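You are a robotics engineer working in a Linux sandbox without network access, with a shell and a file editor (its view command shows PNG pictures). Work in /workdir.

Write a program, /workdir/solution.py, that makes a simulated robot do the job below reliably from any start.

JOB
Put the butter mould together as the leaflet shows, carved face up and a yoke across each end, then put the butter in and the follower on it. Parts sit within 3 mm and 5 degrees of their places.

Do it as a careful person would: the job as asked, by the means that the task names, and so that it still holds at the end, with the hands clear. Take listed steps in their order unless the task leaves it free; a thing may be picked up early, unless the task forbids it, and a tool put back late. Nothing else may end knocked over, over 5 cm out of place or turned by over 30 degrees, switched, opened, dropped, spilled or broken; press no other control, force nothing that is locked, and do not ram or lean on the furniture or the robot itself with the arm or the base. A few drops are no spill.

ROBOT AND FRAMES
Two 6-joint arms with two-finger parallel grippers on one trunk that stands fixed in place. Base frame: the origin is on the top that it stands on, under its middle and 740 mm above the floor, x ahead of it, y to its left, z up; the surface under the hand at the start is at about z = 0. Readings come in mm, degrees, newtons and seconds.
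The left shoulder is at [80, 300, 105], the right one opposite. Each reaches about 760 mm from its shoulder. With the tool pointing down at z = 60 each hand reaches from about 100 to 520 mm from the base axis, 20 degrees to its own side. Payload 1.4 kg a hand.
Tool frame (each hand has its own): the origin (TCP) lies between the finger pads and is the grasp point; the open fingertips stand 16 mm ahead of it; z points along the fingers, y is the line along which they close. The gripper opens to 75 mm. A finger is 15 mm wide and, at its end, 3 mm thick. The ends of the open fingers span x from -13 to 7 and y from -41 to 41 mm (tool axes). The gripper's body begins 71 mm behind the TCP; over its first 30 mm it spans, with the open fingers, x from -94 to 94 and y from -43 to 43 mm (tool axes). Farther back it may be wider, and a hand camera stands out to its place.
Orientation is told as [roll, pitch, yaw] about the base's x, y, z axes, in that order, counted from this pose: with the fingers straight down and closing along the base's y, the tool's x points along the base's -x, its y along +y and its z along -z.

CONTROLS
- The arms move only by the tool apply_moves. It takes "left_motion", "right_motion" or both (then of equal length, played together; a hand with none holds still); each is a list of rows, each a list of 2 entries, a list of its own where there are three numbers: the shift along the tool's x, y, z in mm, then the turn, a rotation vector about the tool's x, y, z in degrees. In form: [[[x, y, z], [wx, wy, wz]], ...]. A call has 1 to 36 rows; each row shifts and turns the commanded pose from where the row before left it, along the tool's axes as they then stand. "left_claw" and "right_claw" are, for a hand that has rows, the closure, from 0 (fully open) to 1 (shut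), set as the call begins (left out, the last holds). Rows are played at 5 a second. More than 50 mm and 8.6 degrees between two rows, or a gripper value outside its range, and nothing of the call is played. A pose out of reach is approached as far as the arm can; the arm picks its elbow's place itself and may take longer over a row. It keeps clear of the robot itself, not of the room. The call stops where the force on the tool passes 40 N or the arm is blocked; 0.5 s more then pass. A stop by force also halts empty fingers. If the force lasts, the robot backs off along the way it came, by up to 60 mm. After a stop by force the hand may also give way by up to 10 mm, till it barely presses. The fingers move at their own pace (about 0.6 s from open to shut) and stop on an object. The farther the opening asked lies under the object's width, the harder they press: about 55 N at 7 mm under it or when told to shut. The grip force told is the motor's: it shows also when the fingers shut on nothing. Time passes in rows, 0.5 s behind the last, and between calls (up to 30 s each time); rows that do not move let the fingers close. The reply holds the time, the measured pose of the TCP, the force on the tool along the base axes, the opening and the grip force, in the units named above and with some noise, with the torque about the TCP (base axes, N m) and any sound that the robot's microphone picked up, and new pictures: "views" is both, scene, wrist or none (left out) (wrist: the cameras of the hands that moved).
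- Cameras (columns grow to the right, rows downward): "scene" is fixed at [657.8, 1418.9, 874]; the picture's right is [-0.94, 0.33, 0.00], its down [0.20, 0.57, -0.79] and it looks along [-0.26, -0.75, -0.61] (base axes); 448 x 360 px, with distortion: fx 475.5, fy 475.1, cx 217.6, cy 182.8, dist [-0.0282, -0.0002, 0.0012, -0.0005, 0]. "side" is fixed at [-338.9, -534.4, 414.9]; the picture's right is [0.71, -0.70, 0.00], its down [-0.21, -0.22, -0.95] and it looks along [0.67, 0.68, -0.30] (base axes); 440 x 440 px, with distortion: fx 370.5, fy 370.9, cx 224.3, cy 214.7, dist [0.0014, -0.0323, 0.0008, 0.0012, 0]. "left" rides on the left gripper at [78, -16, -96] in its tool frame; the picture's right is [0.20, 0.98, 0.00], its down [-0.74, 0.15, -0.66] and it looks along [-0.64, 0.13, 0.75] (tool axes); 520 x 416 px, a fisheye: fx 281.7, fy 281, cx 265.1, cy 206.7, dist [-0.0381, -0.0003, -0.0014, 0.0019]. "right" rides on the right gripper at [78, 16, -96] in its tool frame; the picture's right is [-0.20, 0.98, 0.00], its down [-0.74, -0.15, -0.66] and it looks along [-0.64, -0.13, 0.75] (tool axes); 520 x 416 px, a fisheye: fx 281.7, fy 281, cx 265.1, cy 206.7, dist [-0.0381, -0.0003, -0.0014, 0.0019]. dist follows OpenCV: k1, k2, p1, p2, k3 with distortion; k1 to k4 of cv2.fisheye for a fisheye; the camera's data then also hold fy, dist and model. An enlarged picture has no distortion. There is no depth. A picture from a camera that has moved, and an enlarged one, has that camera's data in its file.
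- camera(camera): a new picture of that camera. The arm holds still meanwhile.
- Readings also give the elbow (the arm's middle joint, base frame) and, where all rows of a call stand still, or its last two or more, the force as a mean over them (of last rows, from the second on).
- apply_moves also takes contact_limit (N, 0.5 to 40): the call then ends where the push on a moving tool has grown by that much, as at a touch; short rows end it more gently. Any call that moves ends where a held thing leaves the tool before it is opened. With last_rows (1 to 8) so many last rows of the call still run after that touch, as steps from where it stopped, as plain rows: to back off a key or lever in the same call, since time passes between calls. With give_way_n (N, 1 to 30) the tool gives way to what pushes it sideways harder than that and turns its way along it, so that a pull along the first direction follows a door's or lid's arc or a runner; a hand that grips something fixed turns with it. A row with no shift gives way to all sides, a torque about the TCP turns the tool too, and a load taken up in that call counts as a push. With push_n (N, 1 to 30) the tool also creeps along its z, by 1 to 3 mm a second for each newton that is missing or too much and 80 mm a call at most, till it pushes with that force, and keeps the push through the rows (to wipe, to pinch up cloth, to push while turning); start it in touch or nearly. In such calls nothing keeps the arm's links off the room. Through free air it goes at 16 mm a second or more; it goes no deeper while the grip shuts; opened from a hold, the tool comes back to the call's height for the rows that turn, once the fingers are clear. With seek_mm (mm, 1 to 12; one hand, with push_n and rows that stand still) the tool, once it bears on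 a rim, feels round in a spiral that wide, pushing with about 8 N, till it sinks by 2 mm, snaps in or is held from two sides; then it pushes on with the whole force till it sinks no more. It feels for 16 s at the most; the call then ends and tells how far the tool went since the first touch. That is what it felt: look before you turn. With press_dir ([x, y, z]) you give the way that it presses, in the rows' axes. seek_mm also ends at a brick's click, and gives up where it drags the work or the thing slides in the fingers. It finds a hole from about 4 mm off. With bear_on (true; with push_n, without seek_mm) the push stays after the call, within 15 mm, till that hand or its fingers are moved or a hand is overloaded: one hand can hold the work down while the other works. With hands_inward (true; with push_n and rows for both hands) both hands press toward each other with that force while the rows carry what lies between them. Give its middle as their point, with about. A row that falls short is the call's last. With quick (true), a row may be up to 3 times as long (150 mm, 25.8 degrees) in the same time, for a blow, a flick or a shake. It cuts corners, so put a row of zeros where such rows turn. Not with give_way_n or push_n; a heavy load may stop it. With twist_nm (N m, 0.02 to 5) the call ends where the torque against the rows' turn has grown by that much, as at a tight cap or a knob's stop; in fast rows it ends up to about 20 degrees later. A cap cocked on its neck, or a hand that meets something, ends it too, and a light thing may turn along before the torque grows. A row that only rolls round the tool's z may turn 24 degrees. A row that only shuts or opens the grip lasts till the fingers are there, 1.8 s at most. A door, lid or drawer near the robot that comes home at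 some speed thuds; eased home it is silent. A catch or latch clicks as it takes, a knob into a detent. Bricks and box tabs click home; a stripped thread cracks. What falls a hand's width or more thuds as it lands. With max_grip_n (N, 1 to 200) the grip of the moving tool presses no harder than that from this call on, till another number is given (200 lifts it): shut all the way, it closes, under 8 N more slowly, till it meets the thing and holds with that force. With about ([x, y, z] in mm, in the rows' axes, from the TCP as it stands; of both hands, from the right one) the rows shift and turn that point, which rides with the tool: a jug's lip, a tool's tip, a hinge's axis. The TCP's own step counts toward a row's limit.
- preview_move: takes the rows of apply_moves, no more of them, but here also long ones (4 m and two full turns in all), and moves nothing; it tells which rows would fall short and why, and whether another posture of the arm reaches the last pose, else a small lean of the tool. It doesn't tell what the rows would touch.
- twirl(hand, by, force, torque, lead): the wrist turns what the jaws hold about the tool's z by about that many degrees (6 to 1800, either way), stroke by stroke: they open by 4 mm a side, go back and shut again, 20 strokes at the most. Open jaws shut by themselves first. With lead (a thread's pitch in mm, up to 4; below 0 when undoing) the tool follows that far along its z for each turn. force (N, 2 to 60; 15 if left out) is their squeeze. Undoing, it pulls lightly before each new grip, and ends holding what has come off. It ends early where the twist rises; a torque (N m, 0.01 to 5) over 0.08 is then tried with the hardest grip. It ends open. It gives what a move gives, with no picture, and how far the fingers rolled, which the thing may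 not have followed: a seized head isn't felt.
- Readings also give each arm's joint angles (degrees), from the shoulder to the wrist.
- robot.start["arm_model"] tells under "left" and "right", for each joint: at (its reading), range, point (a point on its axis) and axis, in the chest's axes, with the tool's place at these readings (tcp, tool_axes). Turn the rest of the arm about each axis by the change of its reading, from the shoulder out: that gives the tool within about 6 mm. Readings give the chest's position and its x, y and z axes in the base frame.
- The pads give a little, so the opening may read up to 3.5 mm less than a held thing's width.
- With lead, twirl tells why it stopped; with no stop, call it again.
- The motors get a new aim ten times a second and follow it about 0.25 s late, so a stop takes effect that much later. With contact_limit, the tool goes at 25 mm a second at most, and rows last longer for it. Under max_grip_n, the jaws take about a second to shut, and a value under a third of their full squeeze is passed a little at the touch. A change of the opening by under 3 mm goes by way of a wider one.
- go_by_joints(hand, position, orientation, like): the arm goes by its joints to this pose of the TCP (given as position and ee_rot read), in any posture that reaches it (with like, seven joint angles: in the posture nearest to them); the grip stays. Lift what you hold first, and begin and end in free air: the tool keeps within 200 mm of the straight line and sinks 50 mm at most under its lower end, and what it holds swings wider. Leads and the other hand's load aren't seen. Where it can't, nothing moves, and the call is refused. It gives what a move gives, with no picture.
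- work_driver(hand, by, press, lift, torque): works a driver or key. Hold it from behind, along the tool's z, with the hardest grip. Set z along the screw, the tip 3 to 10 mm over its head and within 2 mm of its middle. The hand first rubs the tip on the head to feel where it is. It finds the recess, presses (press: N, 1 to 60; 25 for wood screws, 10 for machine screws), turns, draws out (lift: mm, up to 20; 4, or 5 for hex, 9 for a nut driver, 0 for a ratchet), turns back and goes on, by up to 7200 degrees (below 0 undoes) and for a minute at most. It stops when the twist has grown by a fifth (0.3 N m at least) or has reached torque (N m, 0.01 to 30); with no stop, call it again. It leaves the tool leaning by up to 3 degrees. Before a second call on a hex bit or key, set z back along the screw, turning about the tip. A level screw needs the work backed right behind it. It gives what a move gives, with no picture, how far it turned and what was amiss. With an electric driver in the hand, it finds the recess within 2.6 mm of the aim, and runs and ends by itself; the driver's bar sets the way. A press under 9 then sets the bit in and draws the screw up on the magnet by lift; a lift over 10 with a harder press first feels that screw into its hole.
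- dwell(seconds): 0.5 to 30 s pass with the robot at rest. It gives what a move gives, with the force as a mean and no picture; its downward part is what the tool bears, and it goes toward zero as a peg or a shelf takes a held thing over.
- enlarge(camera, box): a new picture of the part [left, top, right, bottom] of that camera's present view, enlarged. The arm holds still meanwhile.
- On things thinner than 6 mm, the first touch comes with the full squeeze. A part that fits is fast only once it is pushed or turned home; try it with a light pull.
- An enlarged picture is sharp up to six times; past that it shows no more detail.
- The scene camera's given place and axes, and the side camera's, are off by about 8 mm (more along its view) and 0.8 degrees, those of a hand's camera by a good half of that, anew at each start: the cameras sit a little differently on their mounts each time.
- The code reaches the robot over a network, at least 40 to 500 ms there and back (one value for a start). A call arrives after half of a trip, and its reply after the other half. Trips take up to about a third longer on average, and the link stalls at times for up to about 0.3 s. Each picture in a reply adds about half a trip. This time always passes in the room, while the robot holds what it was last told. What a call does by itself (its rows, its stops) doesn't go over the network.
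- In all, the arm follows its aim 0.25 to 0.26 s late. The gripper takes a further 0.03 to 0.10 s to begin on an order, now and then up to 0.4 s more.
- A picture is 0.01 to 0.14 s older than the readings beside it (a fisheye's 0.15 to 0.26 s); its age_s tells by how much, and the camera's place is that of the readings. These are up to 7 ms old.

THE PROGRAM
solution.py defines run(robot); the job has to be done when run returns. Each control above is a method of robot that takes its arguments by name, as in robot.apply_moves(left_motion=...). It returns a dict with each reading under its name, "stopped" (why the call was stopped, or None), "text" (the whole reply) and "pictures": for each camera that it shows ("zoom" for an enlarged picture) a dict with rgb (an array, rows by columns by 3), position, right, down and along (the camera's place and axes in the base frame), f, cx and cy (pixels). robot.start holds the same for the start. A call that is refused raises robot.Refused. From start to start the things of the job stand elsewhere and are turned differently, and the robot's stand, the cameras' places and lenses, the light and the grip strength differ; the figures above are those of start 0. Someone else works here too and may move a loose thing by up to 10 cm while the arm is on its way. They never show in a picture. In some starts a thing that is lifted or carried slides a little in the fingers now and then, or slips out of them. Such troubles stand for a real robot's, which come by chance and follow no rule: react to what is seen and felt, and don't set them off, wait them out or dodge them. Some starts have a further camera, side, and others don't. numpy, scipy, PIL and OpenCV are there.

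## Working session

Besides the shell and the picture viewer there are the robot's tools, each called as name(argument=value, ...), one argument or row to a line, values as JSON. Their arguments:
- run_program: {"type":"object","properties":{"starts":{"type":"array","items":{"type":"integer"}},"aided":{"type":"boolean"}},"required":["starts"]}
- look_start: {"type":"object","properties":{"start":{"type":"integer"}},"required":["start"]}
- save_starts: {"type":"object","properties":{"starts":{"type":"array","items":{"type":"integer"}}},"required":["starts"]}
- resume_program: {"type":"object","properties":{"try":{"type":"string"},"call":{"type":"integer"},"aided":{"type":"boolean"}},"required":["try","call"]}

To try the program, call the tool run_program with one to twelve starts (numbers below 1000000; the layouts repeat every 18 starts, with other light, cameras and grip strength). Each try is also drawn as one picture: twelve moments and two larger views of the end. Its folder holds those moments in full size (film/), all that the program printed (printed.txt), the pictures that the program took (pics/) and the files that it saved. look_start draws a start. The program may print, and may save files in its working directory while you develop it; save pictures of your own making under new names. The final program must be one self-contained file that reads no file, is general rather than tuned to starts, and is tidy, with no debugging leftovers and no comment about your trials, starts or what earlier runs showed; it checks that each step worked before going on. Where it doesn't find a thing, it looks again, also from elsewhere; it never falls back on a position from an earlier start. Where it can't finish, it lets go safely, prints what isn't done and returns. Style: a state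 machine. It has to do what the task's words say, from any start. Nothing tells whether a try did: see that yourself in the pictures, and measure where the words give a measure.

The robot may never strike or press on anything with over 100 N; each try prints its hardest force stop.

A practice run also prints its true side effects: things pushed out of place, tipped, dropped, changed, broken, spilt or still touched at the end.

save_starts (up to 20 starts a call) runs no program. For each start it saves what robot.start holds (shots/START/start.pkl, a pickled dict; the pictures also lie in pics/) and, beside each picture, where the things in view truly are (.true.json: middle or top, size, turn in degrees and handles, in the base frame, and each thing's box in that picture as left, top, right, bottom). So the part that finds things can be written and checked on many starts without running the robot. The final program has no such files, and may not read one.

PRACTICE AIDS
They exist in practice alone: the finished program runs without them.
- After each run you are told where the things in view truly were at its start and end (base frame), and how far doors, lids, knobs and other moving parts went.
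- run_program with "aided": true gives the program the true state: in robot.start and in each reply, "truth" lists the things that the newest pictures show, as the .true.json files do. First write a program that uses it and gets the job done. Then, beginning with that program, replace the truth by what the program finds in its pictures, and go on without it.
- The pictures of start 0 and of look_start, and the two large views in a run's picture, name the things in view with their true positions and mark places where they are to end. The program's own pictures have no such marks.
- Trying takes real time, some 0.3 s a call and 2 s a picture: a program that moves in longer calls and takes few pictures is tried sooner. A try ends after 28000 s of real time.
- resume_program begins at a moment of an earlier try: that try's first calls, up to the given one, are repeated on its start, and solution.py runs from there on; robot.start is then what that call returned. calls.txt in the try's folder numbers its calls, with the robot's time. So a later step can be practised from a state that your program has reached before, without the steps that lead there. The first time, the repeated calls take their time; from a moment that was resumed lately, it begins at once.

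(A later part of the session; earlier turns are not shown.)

```bash
cd /workdir; cat src/b_things.py src/e_belief.py src/i_search.py
```

```text
# ---------------------------------------------------------------- the things of the job
# A thing's origin lies under its middle, with x along its length and z up as it sits in the mould.

def base_shape():
    top = (10, 22)
    return Shape.of(box((-115, 115), (-65, 65), (0, 10)), box((-30.6, 30.6), (-12.6, 12.6), (10, 15)),
                    *mirrored(box((-115, 115), (37.5, 65), top), Y), *mirrored(box((90.7, 115), (-37.5, 37.5), top), X),
                    *mirrored(box((-90.7, 90.7), (12.6, 24.5), top), Y), *mirrored(box((30.6, 90.7), (-12.6, 12.6), top), X))


def print_block_shape():
    """The carving shows a border line and a dot."""
    border = [mark for side in (1, -1) for edge in (0.8, -0.8)
              for mark in line((-41, side * 20 + edge, 19), (41, side * 20 + edge, 19))
              + line((side * 45 + edge, -16, 19), (side * 45 + edge, 16, 19))]
    return Shape.of(box((-49, 49), (-24.5, 24.5), (6, 19)), box((-30, 30), (-12.2, 12.2), (0, 6)), marks=border + circle(5.6, 19))


def side_board_shape():
    """Its dados are on the -y face, its notches in the top edge."""
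    spans = [(49.6, 60.8, -1, 67), (60.8, 66.5, -6, 67), (66.5, 81.9, -6, 59.5), (81.9, 90, -6, 67)]
    ends = [piece for near, far, face, top in spans for piece in mirrored(box((near, far), (face, 6), (0, top)), X)]
    return Shape.of(box((-49.6, 49.6), (-6, 6), (0, 67)), *ends)


def end_board_shape():
    outline = [(20, 56)] + [(10 + 10 * np.cos(a * DEG), 62 + 10 * np.sin(a * DEG)) for a in (0, 30, 60, 90)]
    tab = np.array([(side * x, y, z) for x, z in outline for side in (1, -1) for y in (-5, 5)])
    return Shape.of(box((-29.5, 29.5), (-5, 5), (0, 56)), tab)


def holder_shape(length, width, slot, slot_width):
    xs = (-length / 2, length / 2)
    inner, outer = slot - slot_width / 2, slot + slot_width / 2
    return Shape.of(box(xs, (-width / 2, width / 2), (0, 8)), box(xs, (-inner, inner), (8, 22)),
                    *mirrored(box(xs, (outer, width / 2), (8, 22)), Y))


@dataclass
class Lead:
    """How a part finds its opening along one of its axes: tilted, with one edge first, which is then pushed to its wall."""

    rim: float              # how high the part is above its seat when that edge reaches the opening
    half: float             # how far the edge lies from the middle
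    tilt: float
    back: float             # how far the edge keeps from its wall on the way in
    push: float             # how far beyond the wall it is then led
    level: float = 0        # how high the edge lies on the part
    outward: int = 0        # 1 or -1 where it has to be the outer or the inner edge


@dataclass(eq=False)
class Kind:
    name: str
    shape: Shape
    hues: tuple             # the range of its colour, from yellow to red, against the table's
    rack: tuple = ()        # for a holder: the kind it holds, and where
    seats: tuple = ()       # its places on the base: for each, the poses in which it may sit there
    leads: tuple = ()       # along its length and across it
    drop: float = 0         # how far above its seat it has to be let go
    holds: tuple = ()       # (x, z) of the places where the pads may take it
    width: float = 0        # between the pads
    headings: tuple = (0, 180)      # of the hand that takes it
    squeeze: float = 200
    spare_holds: tuple = ()         # for when it lies anyhow: the axis across which the pads close, the width, and places
    knob: float = 0         # the height of a reddish knob on it
    reversible: bool = False        # it may sit either way up


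def both_ways(x, y, z, yaw):
    return flat(x, y, z, yaw), flat(x, y, z, yaw + 180)


YELLOW, WOOD, RED, DARK = (-0.5, -0.08), (-0.17, 0.13), (0.13, 0.5), (0, 0.5)
BASE = Kind("base", base_shape(), (-0.13, 0.3))
PRINT = Kind("print block", print_block_shape(), RED, seats=(both_ways(0, 0, 16, 0),),
             leads=(Lead(6, 30, 3, 3, 2), Lead(6, 12.2, 6, 3, 2)), holds=((0, 16.5), (20, 16.5), (-20, 16.5)), width=49,
             spare_holds=((Y, 49, box((-38, -22, 22, 38), (0,), (9.8, 15))), (Z, 13, box((-41, 41), (-12, 0, 12), (12.5,)))))
SIDE = Kind("side board", side_board_shape(), WOOD, seats=((flat(0, 31, 12, 0),), (flat(0, -31, 12, 180),)),
            leads=(Lead(10, 90, 1.5, 3, 2), Lead(10, 6, 10, 3.5, 2.5, outward=-1)),
            holds=tuple((x, 52) for x in (0, 20, -20, 36, -36)), width=12,
            spare_holds=((Z, 67, box((-86, -58, -30, 0, 30, 58, 86), (-5.5, -2.5, 2.5, 5.5), (33.5,))),
                         (Y, 12, box((-72, -36, 0, 36, 72), (0,), (12, 48)))))
END = Kind("end board", end_board_shape(), WOOD, seats=(both_ways(55.1, 0, 22, 90), both_ways(-55.1, 0, 22, 90)),
           leads=(Lead(57, 29.5, 5, 2, 1), Lead(57, 5, 10, 2.5, 2)), holds=((0, 54), (0, 60), (0, 65)), width=10,
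           spare_holds=((X, 59, box((0,), (-5.5, -3.5, 0, 3.5, 5.5), (5, 25, 50))), (Z, 72, box((0,), (-3.5, 3.5), (36,))),
                        (Y, 10, box((-22, 0, 22), (0,), (8, 28, 48)))))
YOKE = Kind("yoke", Shape.of(box((-51, 51), (-7, 7), (15, 32)), *mirrored(box((38.5, 51), (-7, 7), (0, 15)), X)), DARK,
            seats=(both_ways(74.2, 0, 56.5, 90), both_ways(-74.2, 0, 56.5, 90)),
            leads=(Lead(22.5, 38.5, 4, -2.5, -1), Lead(7.5, 7, 9, 2.5, 2, level=15, outward=1)),
            holds=((0, 29), (24, 31), (-24, 31), (44, 31), (-44, 31)), width=14,
            spare_holds=((Z, 17, box((-24, 0, 24), (-2.2, 2.2), (23.5,))), (Z, 32, box((-44, 44), (-2.2, 2.2), (16,))),
                         (Y, 14, box((-44, -24, 0, 24, 44), (0,), (21,)))))
BUTTER = Kind("butter", Shape.of(box((-48, 48), (-23.5, 23.5), (0, 36))), YELLOW, seats=(both_ways(0, 0, 35, 0),),
              leads=(Lead(59, 48, 2, 1, 0.5), Lead(44, 23.5, 4, 1.5, 0.5)), drop=23.5, holds=((0, 32),), width=47, squeeze=14,
              spare_holds=((Z, 36, box((-34, 0, 34), (-10, 10), (18,))), (Y, 47, box((-34, 34), (0,), (18,)))), reversible=True)
FOLLOWER = Kind("follower", Shape.of(box((-49, 49), (-24.5, 24.5), (0, 12)),
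                                     rounded=[drum((12, 12), (9, 26)), drum((13, 26), (14, 30), (14, 39), (10, 42))]),
                (YELLOW[1], WOOD[1]), seats=(both_ways(0, 0, 71, 0),), leads=(Lead(23, 49, 3, 2.5, 1.2), Lead(8, 24.5, 4, 2.5, 1.5)),
                holds=((0, 32),), width=28, headings=tuple(range(0, 360, 15)), knob=34,
                spare_holds=((Y, 49, box((-38, -22, 0, 22, 38), (0,), (3, 9.2))), (Z, 12, box((-36, 36), (-14, 0, 14), (6,)))))
SIDE_HOLDER = Kind("side board holder", holder_shape(140, 104, 32, 13.4), WOOD,
                   rack=(SIDE, (flat(0, 32, 8, 0), flat(0, -32, 8, 180))))
END_HOLDER = Kind("end board holder", holder_shape(50, 100, 30, 11.4), WOOD,
                  rack=(END, (flat(0, 30, 8, 0), flat(0, -30, 8, 180))))
LEAFLET_ORDER = [PRINT, SIDE, SIDE, END, END, YOKE, YOKE, BUTTER, FOLLOWER]


# ---------------------------------------------------------------- the hand, in the tool's axes

TIP, PAD = 16, 9        # how far the fingertips and the middle of the pads stand ahead of the TCP
FINGER_SECTIONS = [(16, -6, 0, 2.65), (-10.7, -29.3, 1.3, 7.45), (-48, -62, 3.2, 22.9), (-71, -84, 4, 24)]  # z, back, inner, outer
FINGER_PIECES = [np.vstack([box((back, 7), (inner, outer), (z,)) for z, back, inner, outer in pair])
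                 for pair in zip(FINGER_SECTIONS, FINGER_SECTIONS[1:])]
FINGERS = {side: Shape.of(*[piece * (1, side, 1) for piece in FINGER_PIECES]) for side in (1, -1)}
PALM = Shape.of(box((-94, 9), (-62, 62), (-101, -68)), box((-80, -8), (-40, 40), (-240, -101)))
CAMERA_CASE = Shape.of(box((55, 100), (-38, 38), (-128, -82)))


def finger_solids(opening):
    return [(shape, pose((0, side * opening / 2, 0))) for side, shape in FINGERS.items()]


def hand_solids(opening, tool):
    return [(shape, tool @ T) for shape, T in finger_solids(opening)] + [(PALM, tool), (CAMERA_CASE, tool)]


# ---------------------------------------------------------------- what is believed

class Frame:
    """A pose within a parent frame, or within the base frame. Its error is a twist in the parent's axes."""

    parent = local = span = None

    def lineage(self):
        return (self.parent.lineage() if self.parent else []) + [self]

    def pose(self):
        return self.parent.pose() @ self.local if self.parent else self.local

    def basis(self):
        """What its error does to it, as a twist in its own axes."""
        return adjoint(inverse(self.local))

    def nudge(self, error):
        self.local = self.local @ from_twist(self.basis() @ error)


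class Linkage(Frame):
    """The tool as the joints carry it. Its error is how far each joint stands from its reading."""

    def __init__(self, kinematics):
        self.kinematics, self.readings, self.offsets = kinematics, np.zeros(6), np.zeros(6)

    def basis(self):
        return self.kinematics.jacobian(self.readings + self.offsets)

    def nudge(self, error):
        self.offsets = self.offsets + error
        self.local = self.kinematics.tool(self.readings + self.offsets)


class Belief:
    """An iterated Kalman filter over a tree of frames: it calibrates the arms while it locates the things."""

    def __init__(self):
        self.frames, self.covariance = [], np.zeros((0, 0))
        self.ground = Frame()
        self.place(self.ground, None, np.eye(4), np.zeros((6, 6)))

    def place(self, frame, parent, local, covariance):
        """Sets a frame anew and forgets what was known of it."""
        if frame.span is None:
            frame.span = slice(len(self.covariance), len(self.covariance) + 6)
            self.frames.append(frame)
            self.covariance = np.pad(self.covariance, (0, 6))
        frame.parent, frame.local = parent, local
        self.loosen(frame, covariance, keep=0)

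    def loosen(self, frame, covariance, keep=1):
        """Adds doubt, given in the frame's own axes or, for a linkage, by its joints."""
        carry = np.eye(6) if isinstance(frame, Linkage) else adjoint(frame.local)
        self.covariance[frame.span] *= keep
        self.covariance[:, frame.span] *= keep
        self.covariance[frame.span, frame.span] += carry @ covariance @ carry.T

    def _relation(self, frame, viewer):
        J = np.zeros((6, len(self.covariance)))
        for sign, end in ((1, frame), (-1, viewer)):
            for link in end.lineage():
                J[:, link.span] += sign * adjoint(link.pose()) @ link.basis()
        return inverse(viewer.pose()) @ frame.pose(), adjoint(inverse(frame.pose())) @ J

    def expect(self, frame, viewer):
        """The frame's pose in the viewer's axes, and its covariance."""
        T, J = self._relation(frame, viewer)
        return T, J @ self.covariance @ J.T

    def surprise(self, frame, viewer, fit, noise):
        """By how many deviations the fit lies off what was expected."""
        T, covariance = self.expect(frame, viewer)
        error = to_twist(inverse(fit.pose) @ T)
        return np.sqrt(error @ np.linalg.solve(np.eye(6) + fit.information @ (covariance + noise), fit.information @ error))

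    def fuse(self, frame, viewer, fit, noise):
        damping = np.linalg.inv(np.eye(6) + fit.information @ noise)
        information, pull = damping @ fit.information, damping @ fit.pull
        total = np.zeros(len(self.covariance))
        for _ in range(3):
            T, J = self._relation(frame, viewer)
            shared = self.covariance @ J.T
            gain = shared @ np.linalg.inv(np.eye(6) + information @ J @ shared)
            step = gain @ (pull - information @ (to_twist(inverse(fit.pose) @ T) - J @ total)) - total
            for each in self.frames:
                each.nudge(step[each.span])
            total += step
        self.covariance -= gain @ information @ shared.T
        self.covariance = (self.covariance + self.covariance.T) / 2


# ---------------------------------------------------------------- searching

NARROW = 8      # the opening at which the fingers hide least


class Lookout:
    """Picks the viewpoints that show most of the places where a lost thing may be."""

    def __init__(self, scene, planner):
        self.scene, self.planner = scene, planner
        self.cells = box(np.arange(20, 600, 40), np.arange(-660, 900, 40), (15,))
        distance = np.min([np.linalg.norm(self.cells[:, :2] - arm.kinematics.foot[:2], axis=1) for arm in scene.arms], axis=0)
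        self.likely = ((distance > 90) * np.interp(distance, (520, 680), (1, 0)) * np.interp(self.cells[:, 0], (20, 140), (0.3, 1))
                       * np.interp(self.cells[:, 1], (-560, -400), (0.3, 1)))
        self.begin()

    def begin(self):
        self.interest, self.fading, self.eyes = self.likely.copy(), 0.85, []

    def suspect(self, place):
        """Starts afresh, around the place where a thing was last."""
        self.interest = 0.05 * self.likely + np.exp(-0.5 * (np.linalg.norm(self.cells[:, :2] - place[:2], axis=1) / 80) ** 2)
        self.fading, self.eyes = 0.5, []

    def _viewpoints(self, arm, count=9000):
        foot, hand = arm.kinematics.foot, arm.load() if arm.held else hand_points(NARROW)
        bearing, radius = RANDOM.uniform(-100, 100, count) * DEG, RANDOM.uniform(200, 480, count)
        tools = np.tile(np.eye(4), (count, 1, 1))
        tools[:, :3, 3] = np.column_stack([foot[0] + radius * np.cos(bearing), foot[1] + radius * np.sin(bearing), RANDOM.uniform(130, 330, count)])
        tools[:, :3, :3] = rot(RANDOM.normal(0, 0.45, (count, 3)) * (1, 1, 0)) @ rot(np.outer(RANDOM.uniform(-np.pi, np.pi, count), Z)) @ DOWN
        joints, room = arm.solve(tools)
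        x, y, z = (tools[:, :3] @ np.pad(hand[ConvexHull(hand).vertices], ((0, 0), (0, 1)), constant_values=1).T).transpose(1, 0, 2)
        good = ((room > 6) & (z.min(1) > CRUISE + 15) & ((x - 0.3 * z).max(1) < Tabletop.BACK - 40) & ((y * np.sign(foot[1])).min(1) > -120)
                & (np.hypot(x - foot[0], y - foot[1]).min(1) > 110) & (np.hypot(x - MAST[0], y - MAST[1]).min(1) > 130))
        return joints[good], tools[good] @ arm.camera.local

    def _sight(self, arm, cameras):
        """How well each camera would show a thing on each cell, from 0 to 1."""
        points = (self.cells - cameras[:, None, :3, 3]) @ cameras[:, :3, :3]
        distance = np.linalg.norm(points, axis=2)
        margin = lookup(arm.clear_view(NARROW), arm.lens.project(points)) * distance / arm.lens.focal[0]
        steepness = cameras[:, 2, 3, None] / distance
        return np.minimum(margin / 70, 1) ** 2 * np.interp(distance, (250, 450, 600), (1, 0.75, 0)) * np.interp(steepness, (0.5, 0.7), (0, 1))

    def next_view(self, arms, active):
        """An arm and its way to a viewpoint; None if there is none."""
        options = []
        self.eyes.append(active.camera.pose()[:2, 3])
        for arm in arms:
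            joints, cameras = self._viewpoints(arm)
            sight = self._sight(arm, cameras)
            worth = sight @ self.interest / (1 + np.abs(joints - arm.joints).max(1) / 250) * (1 if arm is active else 0.5)
            for eye in self.eyes:
                worth *= np.clip(np.linalg.norm(cameras[:, :2, 3] - eye, axis=1) / 150, 0.2, 1)
            options += [(worth[i], arm, joints[i], sight[i]) for i in np.argsort(-worth)[:15]]
        for _, arm, joints, sight in sorted(options, key=lambda option: -option[0]):
            way = self.planner.way(arm, joints, arm.load())
            if way:
                self.interest *= 1 - self.fading * sight
                return arm, way
        return None
```

```bash
cd /workdir; cat src/h_plan.py
```

```text
# ---------------------------------------------------------------- planning

CRUISE = 108        # hand and load travel above this height, over all that stands on the table
HOVER = 9           # how far a part waits above the mould before it goes in
MAST = np.array([20, 0, 500])
DETOUR = 14         # the cost of setting a part down on the way to take it anew


def gap_to_post(top, radius, points):
    return np.linalg.norm(np.column_stack([points[:, :2] - top[:2], np.maximum(points[:, 2] - top[2], 0)]), axis=1).min() - radius


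def backed(tool, distance):
    return tool @ pose(-distance * Z)


def lying_on(shape, face):
    """The shape on the table with this side of its box down and its middle over the origin."""
    T = pose(rotation=Rotation.align_vectors([-Z], [face])[0].as_matrix())
    return pose(-apply(T, shape.middle) * (1, 1, 0) - lowest(shape, T[None]) * Z) @ T


@dataclass
class Plan:
    arm: Arm
    part: Thing
    grip: np.ndarray        # the tool in the part's axes
    width: float            # between the pads
    cost: float
    seat: int = None        # None where the part does not go to a seat yet
    goal: np.ndarray = None     # the part on the base, or else on the table or in the air
    opening: float = WIDEST     # of the fingers on their way to it
    righting: bool = False      # the grip serves only to hand the part to the other arm
    dragging: bool = False      # the shut fingers press on the part and draw it to the goal


class Planner:
    """Finds grips and ways that keep clear of the things, the leaflet and the robot's stand."""

    def __init__(self, scene):
        self.scene = scene
        self.failures = []      # plans that have not worked
        self.answers = {}       # what the robot has told about poses close to its body

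    def stand_gap(self, points):
        return min(gap_to_post(MAST, 45, points),
                   *(gap_to_post(arm.kinematics.foot + 25 * Z, 58, points) for arm in self.scene.arms))

    def body_gap(self, arm, joints, load):
        """A cautious guess of the room between the stand and the arm with its load, given in the tool's axes."""
        return min(self.stand_gap(apply(arm.tool_at(joints), load)), gap_to_post(MAST, 75, arm.limbs(joints)))

    def mutual_gap(self, arm, joints, load, theirs):
        """The room between the arm with its load and the other one at their joints."""
        other = self.scene.other(arm)
        points, limbs, their_limbs = apply(arm.tool_at(joints), load), arm.limbs(joints), other.limbs(theirs)
        solids = hand_solids(other.opening, other.tool_at(theirs))
        solids += [(other.held.shape, other.tool_at(theirs) @ other.held.local)] if other.held else []
        return min(gap_to(solids, points), gap_to(solids, limbs) - 40, cdist(points[::5], their_limbs).min() - 45,
                   cdist(limbs, their_limbs).min() - 90)

    def crowding(self, arm, T, opening, solids, least):
        """A cost of the hand standing at this pose; infinite where it has less than the least room."""
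        hand = hand_points(opening)
        points = apply(T, hand)
        gap = min(gap_to(solids, points), points[:, 2].min() + 3.5, self.scene.table.gap(points),
                  self.stand_gap(apply(T, finger_points(opening))))
        tight = 15 - self.body_gap(arm, arm.solve(T)[0], hand)
        if gap < least or tight > 55:
            return np.inf
        key = arm, T.round(1).tobytes()
        if tight > 0 and key not in self.answers:
            self.answers[key] = arm.may_stand_at(T)
        return max(least + 4 - gap, 0) / 2 + max(tight, 0) / 20 if self.answers.get(key, True) else np.inf

    def reaching(self, plan, start, solids):
        """A cost of reaching for the part that lies at the start. Sets the plan's opening: narrower where there is no room."""
        for spare, cost in ((26, 0), (12, 3)):
            plan.opening = min(plan.width + spare, WIDEST)
            cost += self.crowding(plan.arm, start @ plan.grip, plan.opening, solids, 3)
            if cost < np.inf and gap_to([(plan.part.shape, inverse(plan.grip))], hand_points(plan.opening)) > 1:
                return cost + 3 * (plan.opening < plan.width + 6)
        return np.inf

    def regret(self, arm, part, grips):
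        """A cost of the grips that are like those that have failed."""
        return sum(3 * (np.abs(grips - failed.grip)[:, :3, :3].max((1, 2)) < 0.2)
                   for failed in self.failures if failed.arm is arm and failed.part is part)

    @staticmethod
    def aloft(arm, joints, load):
        """The posture above this one from which the arm can travel. The fingers lean outward where they have to."""
        for _ in range(40):
            T = arm.tool_at(joints)
            missing = CRUISE + 6 - apply(T, load)[:, 2].min()
            if missing < 0.5:
                break
            higher, room = arm.solve(raised(T, min(missing, 10)))
            if room < 4:
                higher, room = arm.solve(pose(T[:3, 3], rot(-3 * DEG * arm.kinematics.chain(joints)[2][1]) @ T[:3, :3]))
            joints = higher if room > min(arm.solve(T)[1], 4) - 0.1 else joints - (0, 1.5, 0, 0, 0, 0)
        return joints

    def way(self, arm, goal, load, start=None, theirs=None):
        """Joint waypoints up, across and down to the goal, past the other arm at their joints; None if there is no clear way."""
        ends = np.array([self.aloft(arm, joints, load) for joints in (arm.joints if start is None else start, goal)])

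        def gaps(joints):
            T = arm.tool_at(joints)
            points = apply(T, load)
            return np.array([points[:, 2].min() - CRUISE + 10, 5 * arm.solve(T)[1], self.scene.table.gap(points),
                             50 if theirs is None else self.mutual_gap(arm, joints, load, theirs) - 4, self.body_gap(arm, joints, load)])

        least = np.minimum(6, np.minimum(*map(gaps, ends)) - 2)
        hubs = hub(ends)
        detours = [[], *[[ends.mean(0) + share * (hubs - ends).mean(0)] for share in (0.3, 0.6, 1)], (ends + hubs) / 2, hubs,
                   *[[arm.solve(backed(arm.tool_at(ends[0]), back))[0]] for back in (40, 80)]]
        tight = []
        for detour in detours:
            path = [ends[0], *detour, ends[1]]
            spare = np.min([gaps(joints) for a, b in zip(path, path[1:])
                            for joints in np.linspace(a, b, 3 + int(np.abs(b - a).max() / 8))[1:]], axis=0) - least
            if spare.min() > 0:
                return [*path, goal]
            if spare[:-1].min() > -4 and spare[-1] > -30:
                tight.append((spare[-1], [*path, goal]))
        return max(tight, key=lambda entry: entry[0])[1] if tight else None

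    @staticmethod
    def grips(kind):
        """Tool poses in the part's axes, leaning about the line along which the fingers close, and their costs."""
        choices = list(itertools.product(kind.holds, kind.headings, range(-56, 57, 7)))
        poses = [flat(x, 0, z, heading) @ turn(Y, lean) @ pose(rotation=DOWN) @ pose((0, 0, -PAD)) for (x, z), heading, lean in choices]
        return np.array(poses), np.array([(lean / 22) ** 2 + (x / 26) ** 2 + abs(np.sin(heading * DEG)) / 2
                                          for (x, _), heading, lean in choices])

    @staticmethod
    def spare_grips(kind):
        """Tool poses in the part's axes that come from any side, their widths and their costs."""
        grips = []
        for axis, width, places in kind.spare_holds:
            for place, across, angle in itertools.product(places, (axis, -axis), range(0, 360, 10)):
                along, offset = rot(axis * angle * DEG) @ np.roll(axis, 1), place - kind.shape.middle
                T = pose(place - PAD * along, np.column_stack([np.cross(across, along), across, along]))
                grips.append((T, width, offset @ offset / 45 ** 2 - 0.15 * np.clip(offset @ along, -5, 5)))
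        return map(np.array, zip(*grips))

    @staticmethod
    def strain(arm, tools, height, lenient=False):
        """A cost of going from these poses up by the height; infinite beyond the arm's reach."""
        room = np.minimum(arm.solve(tools)[1], arm.solve(raised(tools, height))[1])
        return np.where(room > (-1 if lenient else 1.5), (np.maximum(14 - room, 0) / 5) ** 2, np.inf)

    def best(self, part, start, goals, arms):
        """The cheapest plan that takes the part to one of the (seat, goal) pairs, if any. Without a start it is in the hand."""
        kind, held = part.kind, start is None
        grips, costs = (inverse(part.local)[None], np.zeros(1)) if held else self.grips(kind)
        others, options = self.scene.solids(without=[part]), []
        for arm in arms:
            taking = costs if held else costs + self.strain(arm, start @ grips, 32) + self.regret(arm, part, grips)
            for seat, goal in goals:
                end = goal if seat is None else raised(self.scene.base.pose() @ goal, kind.drop)
                total = taking + self.strain(arm, end @ grips, 32 if seat is None else kind.leads[0].rim - kind.drop + HOVER, held)
                options += [(Plan(arm, part, grips[i], kind.width, total[i], seat, goal), end) for i in np.flatnonzero(total < np.inf)]
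        best, least = None, np.inf
        for plan, end in sorted(options, key=lambda option: option[0].cost)[:200]:
            if plan.cost < least:
                plan.cost += self.crowding(plan.arm, end @ plan.grip, kind.width, others, -1.5 if held else 0.8)
            if plan.cost < least and not held:
                plan.cost += self.reaching(plan, start, others)
            if plan.cost < least:
                best, least = plan, plan.cost
        return best

    def free_spots(self, part):
        """Poses on the bare table for the part, the nearest to its way to the mould first."""
        scene = self.scene
        others, middle = scene.solids(without=[part]), (part.pose()[:2, 3] + scene.base.pose()[:2, 3]) / 2
        spots = [flat(*place, 0, RANDOM.uniform(0, 360)) for place in RANDOM.uniform((150, -450), (440, 600), (400, 2))]
        spots.sort(key=lambda spot: np.linalg.norm(spot[:2, 3] - middle))
        return (spot for spot in spots if self.stand_gap(spot[None, :3, 3]) > 130 and scene.table.bare(spot[:3, 3], 45)
                and gap_to(others, apply(spot, part.shape.points[::4])) > 28)

    def to_table(self, arm, upright):
        """A plan that sets down what the arm holds: upright, or on the side that faces away from the hand."""
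        resting = np.eye(4) if upright else lying_on(arm.held.shape, nearest_axis(arm.held.local[2, :3]))
        plans = (self.best(arm.held, None, [(None, spot @ resting)], [arm]) for spot in itertools.islice(self.free_spots(arm.held), 60))
        return min(itertools.islice(filter(None, plans), 3), key=lambda plan: plan.cost, default=None)

    def by_way_of_table(self, part):
        """A plan that sets the part down on a free spot from which it can be taken to a seat."""
        options = []
        for spot in itertools.islice(self.free_spots(part), 30 if tilt_of(part.pose()) < 55 else 0):
            onward = self.best(part, spot, self.scene.free_seats(part.kind), self.scene.arms)
            plan = onward and self.best(part, part.pose(), [(None, spot)], self.scene.arms)
            if plan:
                plan.cost += onward.cost + DETOUR
                options.append(plan)
            if len(options) == 4:
                break
        return min(options, key=lambda plan: plan.cost, default=None)

    def takings(self, taker, part, grip, width):
        """Plans by which the taker closes on the part clear of a hand that holds it with this grip."""
        kind, opening = part.kind, min(part.kind.width + 26, WIDEST)
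        grips, costs = self.grips(kind)
        seated = [self.strain(taker, self.scene.base.pose() @ goal @ grips, kind.leads[0].rim) for _, goal in self.scene.free_seats(kind)]
        costs = costs + np.min(seated, axis=0).clip(0, DETOUR / 3) + self.regret(taker, part, grips)
        giving = [solid for back in (0, 35) for solid in hand_solids(min(width + 14, WIDEST), backed(grip, back))]
        coming, plans = np.vstack([hand_points(opening)[::2] - back * Z for back in (0, 30, 70)]), []
        for i in np.argsort(costs)[:120]:
            gap = gap_to(giving, apply(grips[i], coming))
            if gap > 8:
                plans.append(Plan(taker, part, grips[i], kind.width, costs[i] + (max(28 - gap, 0) / 7) ** 2, opening=opening))
        return sorted(plans, key=lambda plan: plan.cost)[:6]

    def meetings(self, giver, part, grip, width):
        """Plans for the other arm to take the part out of this grip, the cheapest first. The goal is where they meet."""
        taker, options, count = self.scene.other(giver), [], 3000
        load = np.vstack([hand_points(width), apply(inverse(grip), part.shape.corners)])
        outline = load[ConvexHull(load).vertices]
        for plan in self.takings(taker, part, grip, width):
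            turns = rot(RANDOM.normal(0, 0.5, (count, 3)) * (1, 1, 0)) @ rot(np.outer(RANDOM.uniform(-np.pi, np.pi, count), Z)) @ DOWN
            theirs = poses_from(turns, np.zeros(3), RANDOM.uniform((220, -170, 160), (420, 170, 330), (count, 3)))
            ours = theirs @ inverse(plan.grip) @ grip
            room = np.min([arm.solve(backed(tools, back))[1] for arm, tools, far in ((giver, ours, 35), (taker, theirs, 70))
                           for back in (0, far)], axis=0)
            low = (ours[:, 2, :3] @ outline.T + ours[:, 2, 3:]).min(1)
            costs = plan.cost + (np.maximum(16 - room, 0) / 5) ** 2 + 6 * (1 + theirs[:, 2, 2]) + theirs[:, 2, 3] / 100
            costs[(room < 6) | (low < CRUISE + 10)] = np.inf
            options += [(replace(plan, cost=costs[i], goal=ours[i] @ inverse(grip)), ours[i], theirs[i])
                        for i in np.argsort(costs)[:12] if costs[i] < np.inf]
        for plan, ours, theirs in sorted(options, key=lambda option: option[0].cost):
            postures = ((giver, ours, load), (taker, backed(theirs, 70), hand_points(plan.opening)))
            if all(min(self.body_gap(arm, arm.solve(T)[0], points), self.scene.table.gap(apply(T, points))) > 10 for arm, T, points in postures) \
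                    and self.mutual_gap(taker, taker.solve(theirs)[0], BODY_POINTS, giver.solve(ours)[0]) > 8:
                yield plan

    def handover(self, giver, width):
        """The other arm's plan for taking what this one holds, with clear ways there and back."""
        grip = inverse(giver.held.local)
        for plan in itertools.islice(self.meetings(giver, giver.held, grip, width), 15):
            ours, withdrawn = (giver.solve(backed(plan.goal @ grip, back))[0] for back in (0, 35))
            theirs, waiting = (plan.arm.solve(backed(plan.goal @ plan.grip, back))[0] for back in (0, 70))
            if (self.way(giver, ours, giver.load(), theirs=plan.arm.joints) and self.way(plan.arm, waiting, hand_points(plan.opening), theirs=ours)
                    and self.way(giver, giver.rest, hand_points(WIDEST), withdrawn, theirs)):
                return plan
        return None

    def righting(self, part, start):
        """A plan that picks up a part however it lies at the start, to hand it over or at least to lay it on a free spot."""
        grips, widths, costs = self.spare_grips(part.kind)
        others, options, plans = self.scene.solids(without=[part]), [], []
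        slant = np.arccos(np.clip(-(start @ grips)[:, 2, 2], -1, 1)) / DEG
        fit = (slant < 62) & ((start @ grips)[:, 2] @ (0, 0, TIP, 1) > 0)
        for arm in self.scene.arms:
            total = 2 * DETOUR + costs + (slant / 25) ** 2 + self.strain(arm, start @ grips, 32) + self.regret(arm, part, grips)
            options += [Plan(arm, part, grips[i], widths[i], total[i], righting=True) for i in np.flatnonzero((total < np.inf) & fit)]
        for plan in sorted(options, key=lambda plan: plan.cost)[:600]:
            if len(plans) < 8 and all(other.arm is not plan.arm or np.abs(to_twist(inverse(other.grip) @ plan.grip) * (1, 1, 1, 30, 30, 30)).max() > 12
                                      for other in plans):
                plan.cost += self.reaching(plan, start, others)
                if plan.cost < np.inf:
                    onward = next(self.meetings(plan.arm, part, plan.grip, plan.width), None)
                    plan.cost += min(onward.cost, 2 * DETOUR) if onward else 2 * DETOUR
                    plans.append(plan)
        return min(plans, key=lambda plan: plan.cost, default=None)

    def drag(self, part):
        """A plan that draws a part which the fingers cannot get round to a spot with more room, nearer to an arm."""
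        shape, start, others, ends = part.shape, part.pose(), self.scene.solids(without=[part]), []
        points, middle = apply(start, shape.hull_points), apply(start, inner_points(shape).mean(0))
        relief, least = Relief(others, middle), min(gap_to(others, points + 3 * Z), 2) - 2
        for angle, length in itertools.product(range(0, 360, 20), (30, 60, 100)):
            shift = rot(Z * angle * DEG) @ X * length
            end = relief.tumble(shape, (pose(shift) @ start)[None])[0]
            outline = apply(end, shape.hull_points)
            if (min(gap_to(others, points + 3 * Z + share * shift) for share in np.linspace(0, 1, length // 6)) > least
                    and min(self.scene.table.gap(outline) + 10, self.stand_gap(outline) - 20) > 0):
                away = min(np.linalg.norm((middle + shift - arm.kinematics.foot)[:2]) for arm in self.scene.arms)
                ends.append((abs(away - 330) / 12 + length / 15 - min(gap_to(others, outline + 6 * Z), 25), end))
        above = apply(inverse(start), middle + 200 * Z)
        top = middle + (200 - shape.hit(above, -start[2:3, :3])[0]) * Z
        turns = rot(RANDOM.normal(0, 0.3, (600, 3)) * (1, 1, 0)) @ rot(np.outer(RANDOM.uniform(-np.pi, np.pi, 600), Z)) @ DOWN
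        tools = poses_from(turns, TIP * Z, top - TIP * Z)
        fallback = None
        for _, end in sorted(ends, key=lambda entry: entry[0])[:12]:
            goal = pose(apply(end, shape.middle) - apply(start, shape.middle)) @ start
            moved = goal @ inverse(start) @ tools
            options = sorted(((cost, arm, i) for arm in self.scene.arms for i, cost in enumerate(
                self.strain(arm, tools, 32) + self.strain(arm, moved, 32) + 20 * (1 + tools[:, 2, 2]))), key=lambda option: option[0])
            plan = next((Plan(arm, part, inverse(start) @ tools[i], 0, cost, goal=goal, opening=0, dragging=True) for cost, arm, i in options[:40]
                         if cost + self.crowding(arm, tools[i], 0, others, 3) + self.crowding(arm, moved[i], 0, others, 3) < np.inf), None)
            if plan and self.righting(part, end):
                return plan
            fallback = fallback or plan
        return fallback

    def choose(self, parts):
        """The plan to follow next for one or two parts of a kind, with an eye to the one that is left."""
        plans = [self.best(part, part.pose(), list(goals), self.scene.arms)
                 for part in parts for _, goals in itertools.groupby(self.scene.free_seats(part.kind), lambda goal: goal[0])]
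        plans = [plan for plan in plans if plan]

        def outlook(plan):
            rest = [other.cost for other in plans if other.part is not plan.part and other.seat != plan.seat]
            return 1.01 * plan.cost + min(rest + [2 * DETOUR])

        plan = min(plans, key=outlook, default=None)
        if plan is None or plan.cost > 1.5 * DETOUR:
            plans = [plan, *map(self.by_way_of_table, parts)]
            plans += [self.righting(part, part.pose()) for part in parts if part.fallen and not any(plans)]
            plan = min(filter(None, plans), key=lambda plan: plan.cost, default=None)
        return plan
```

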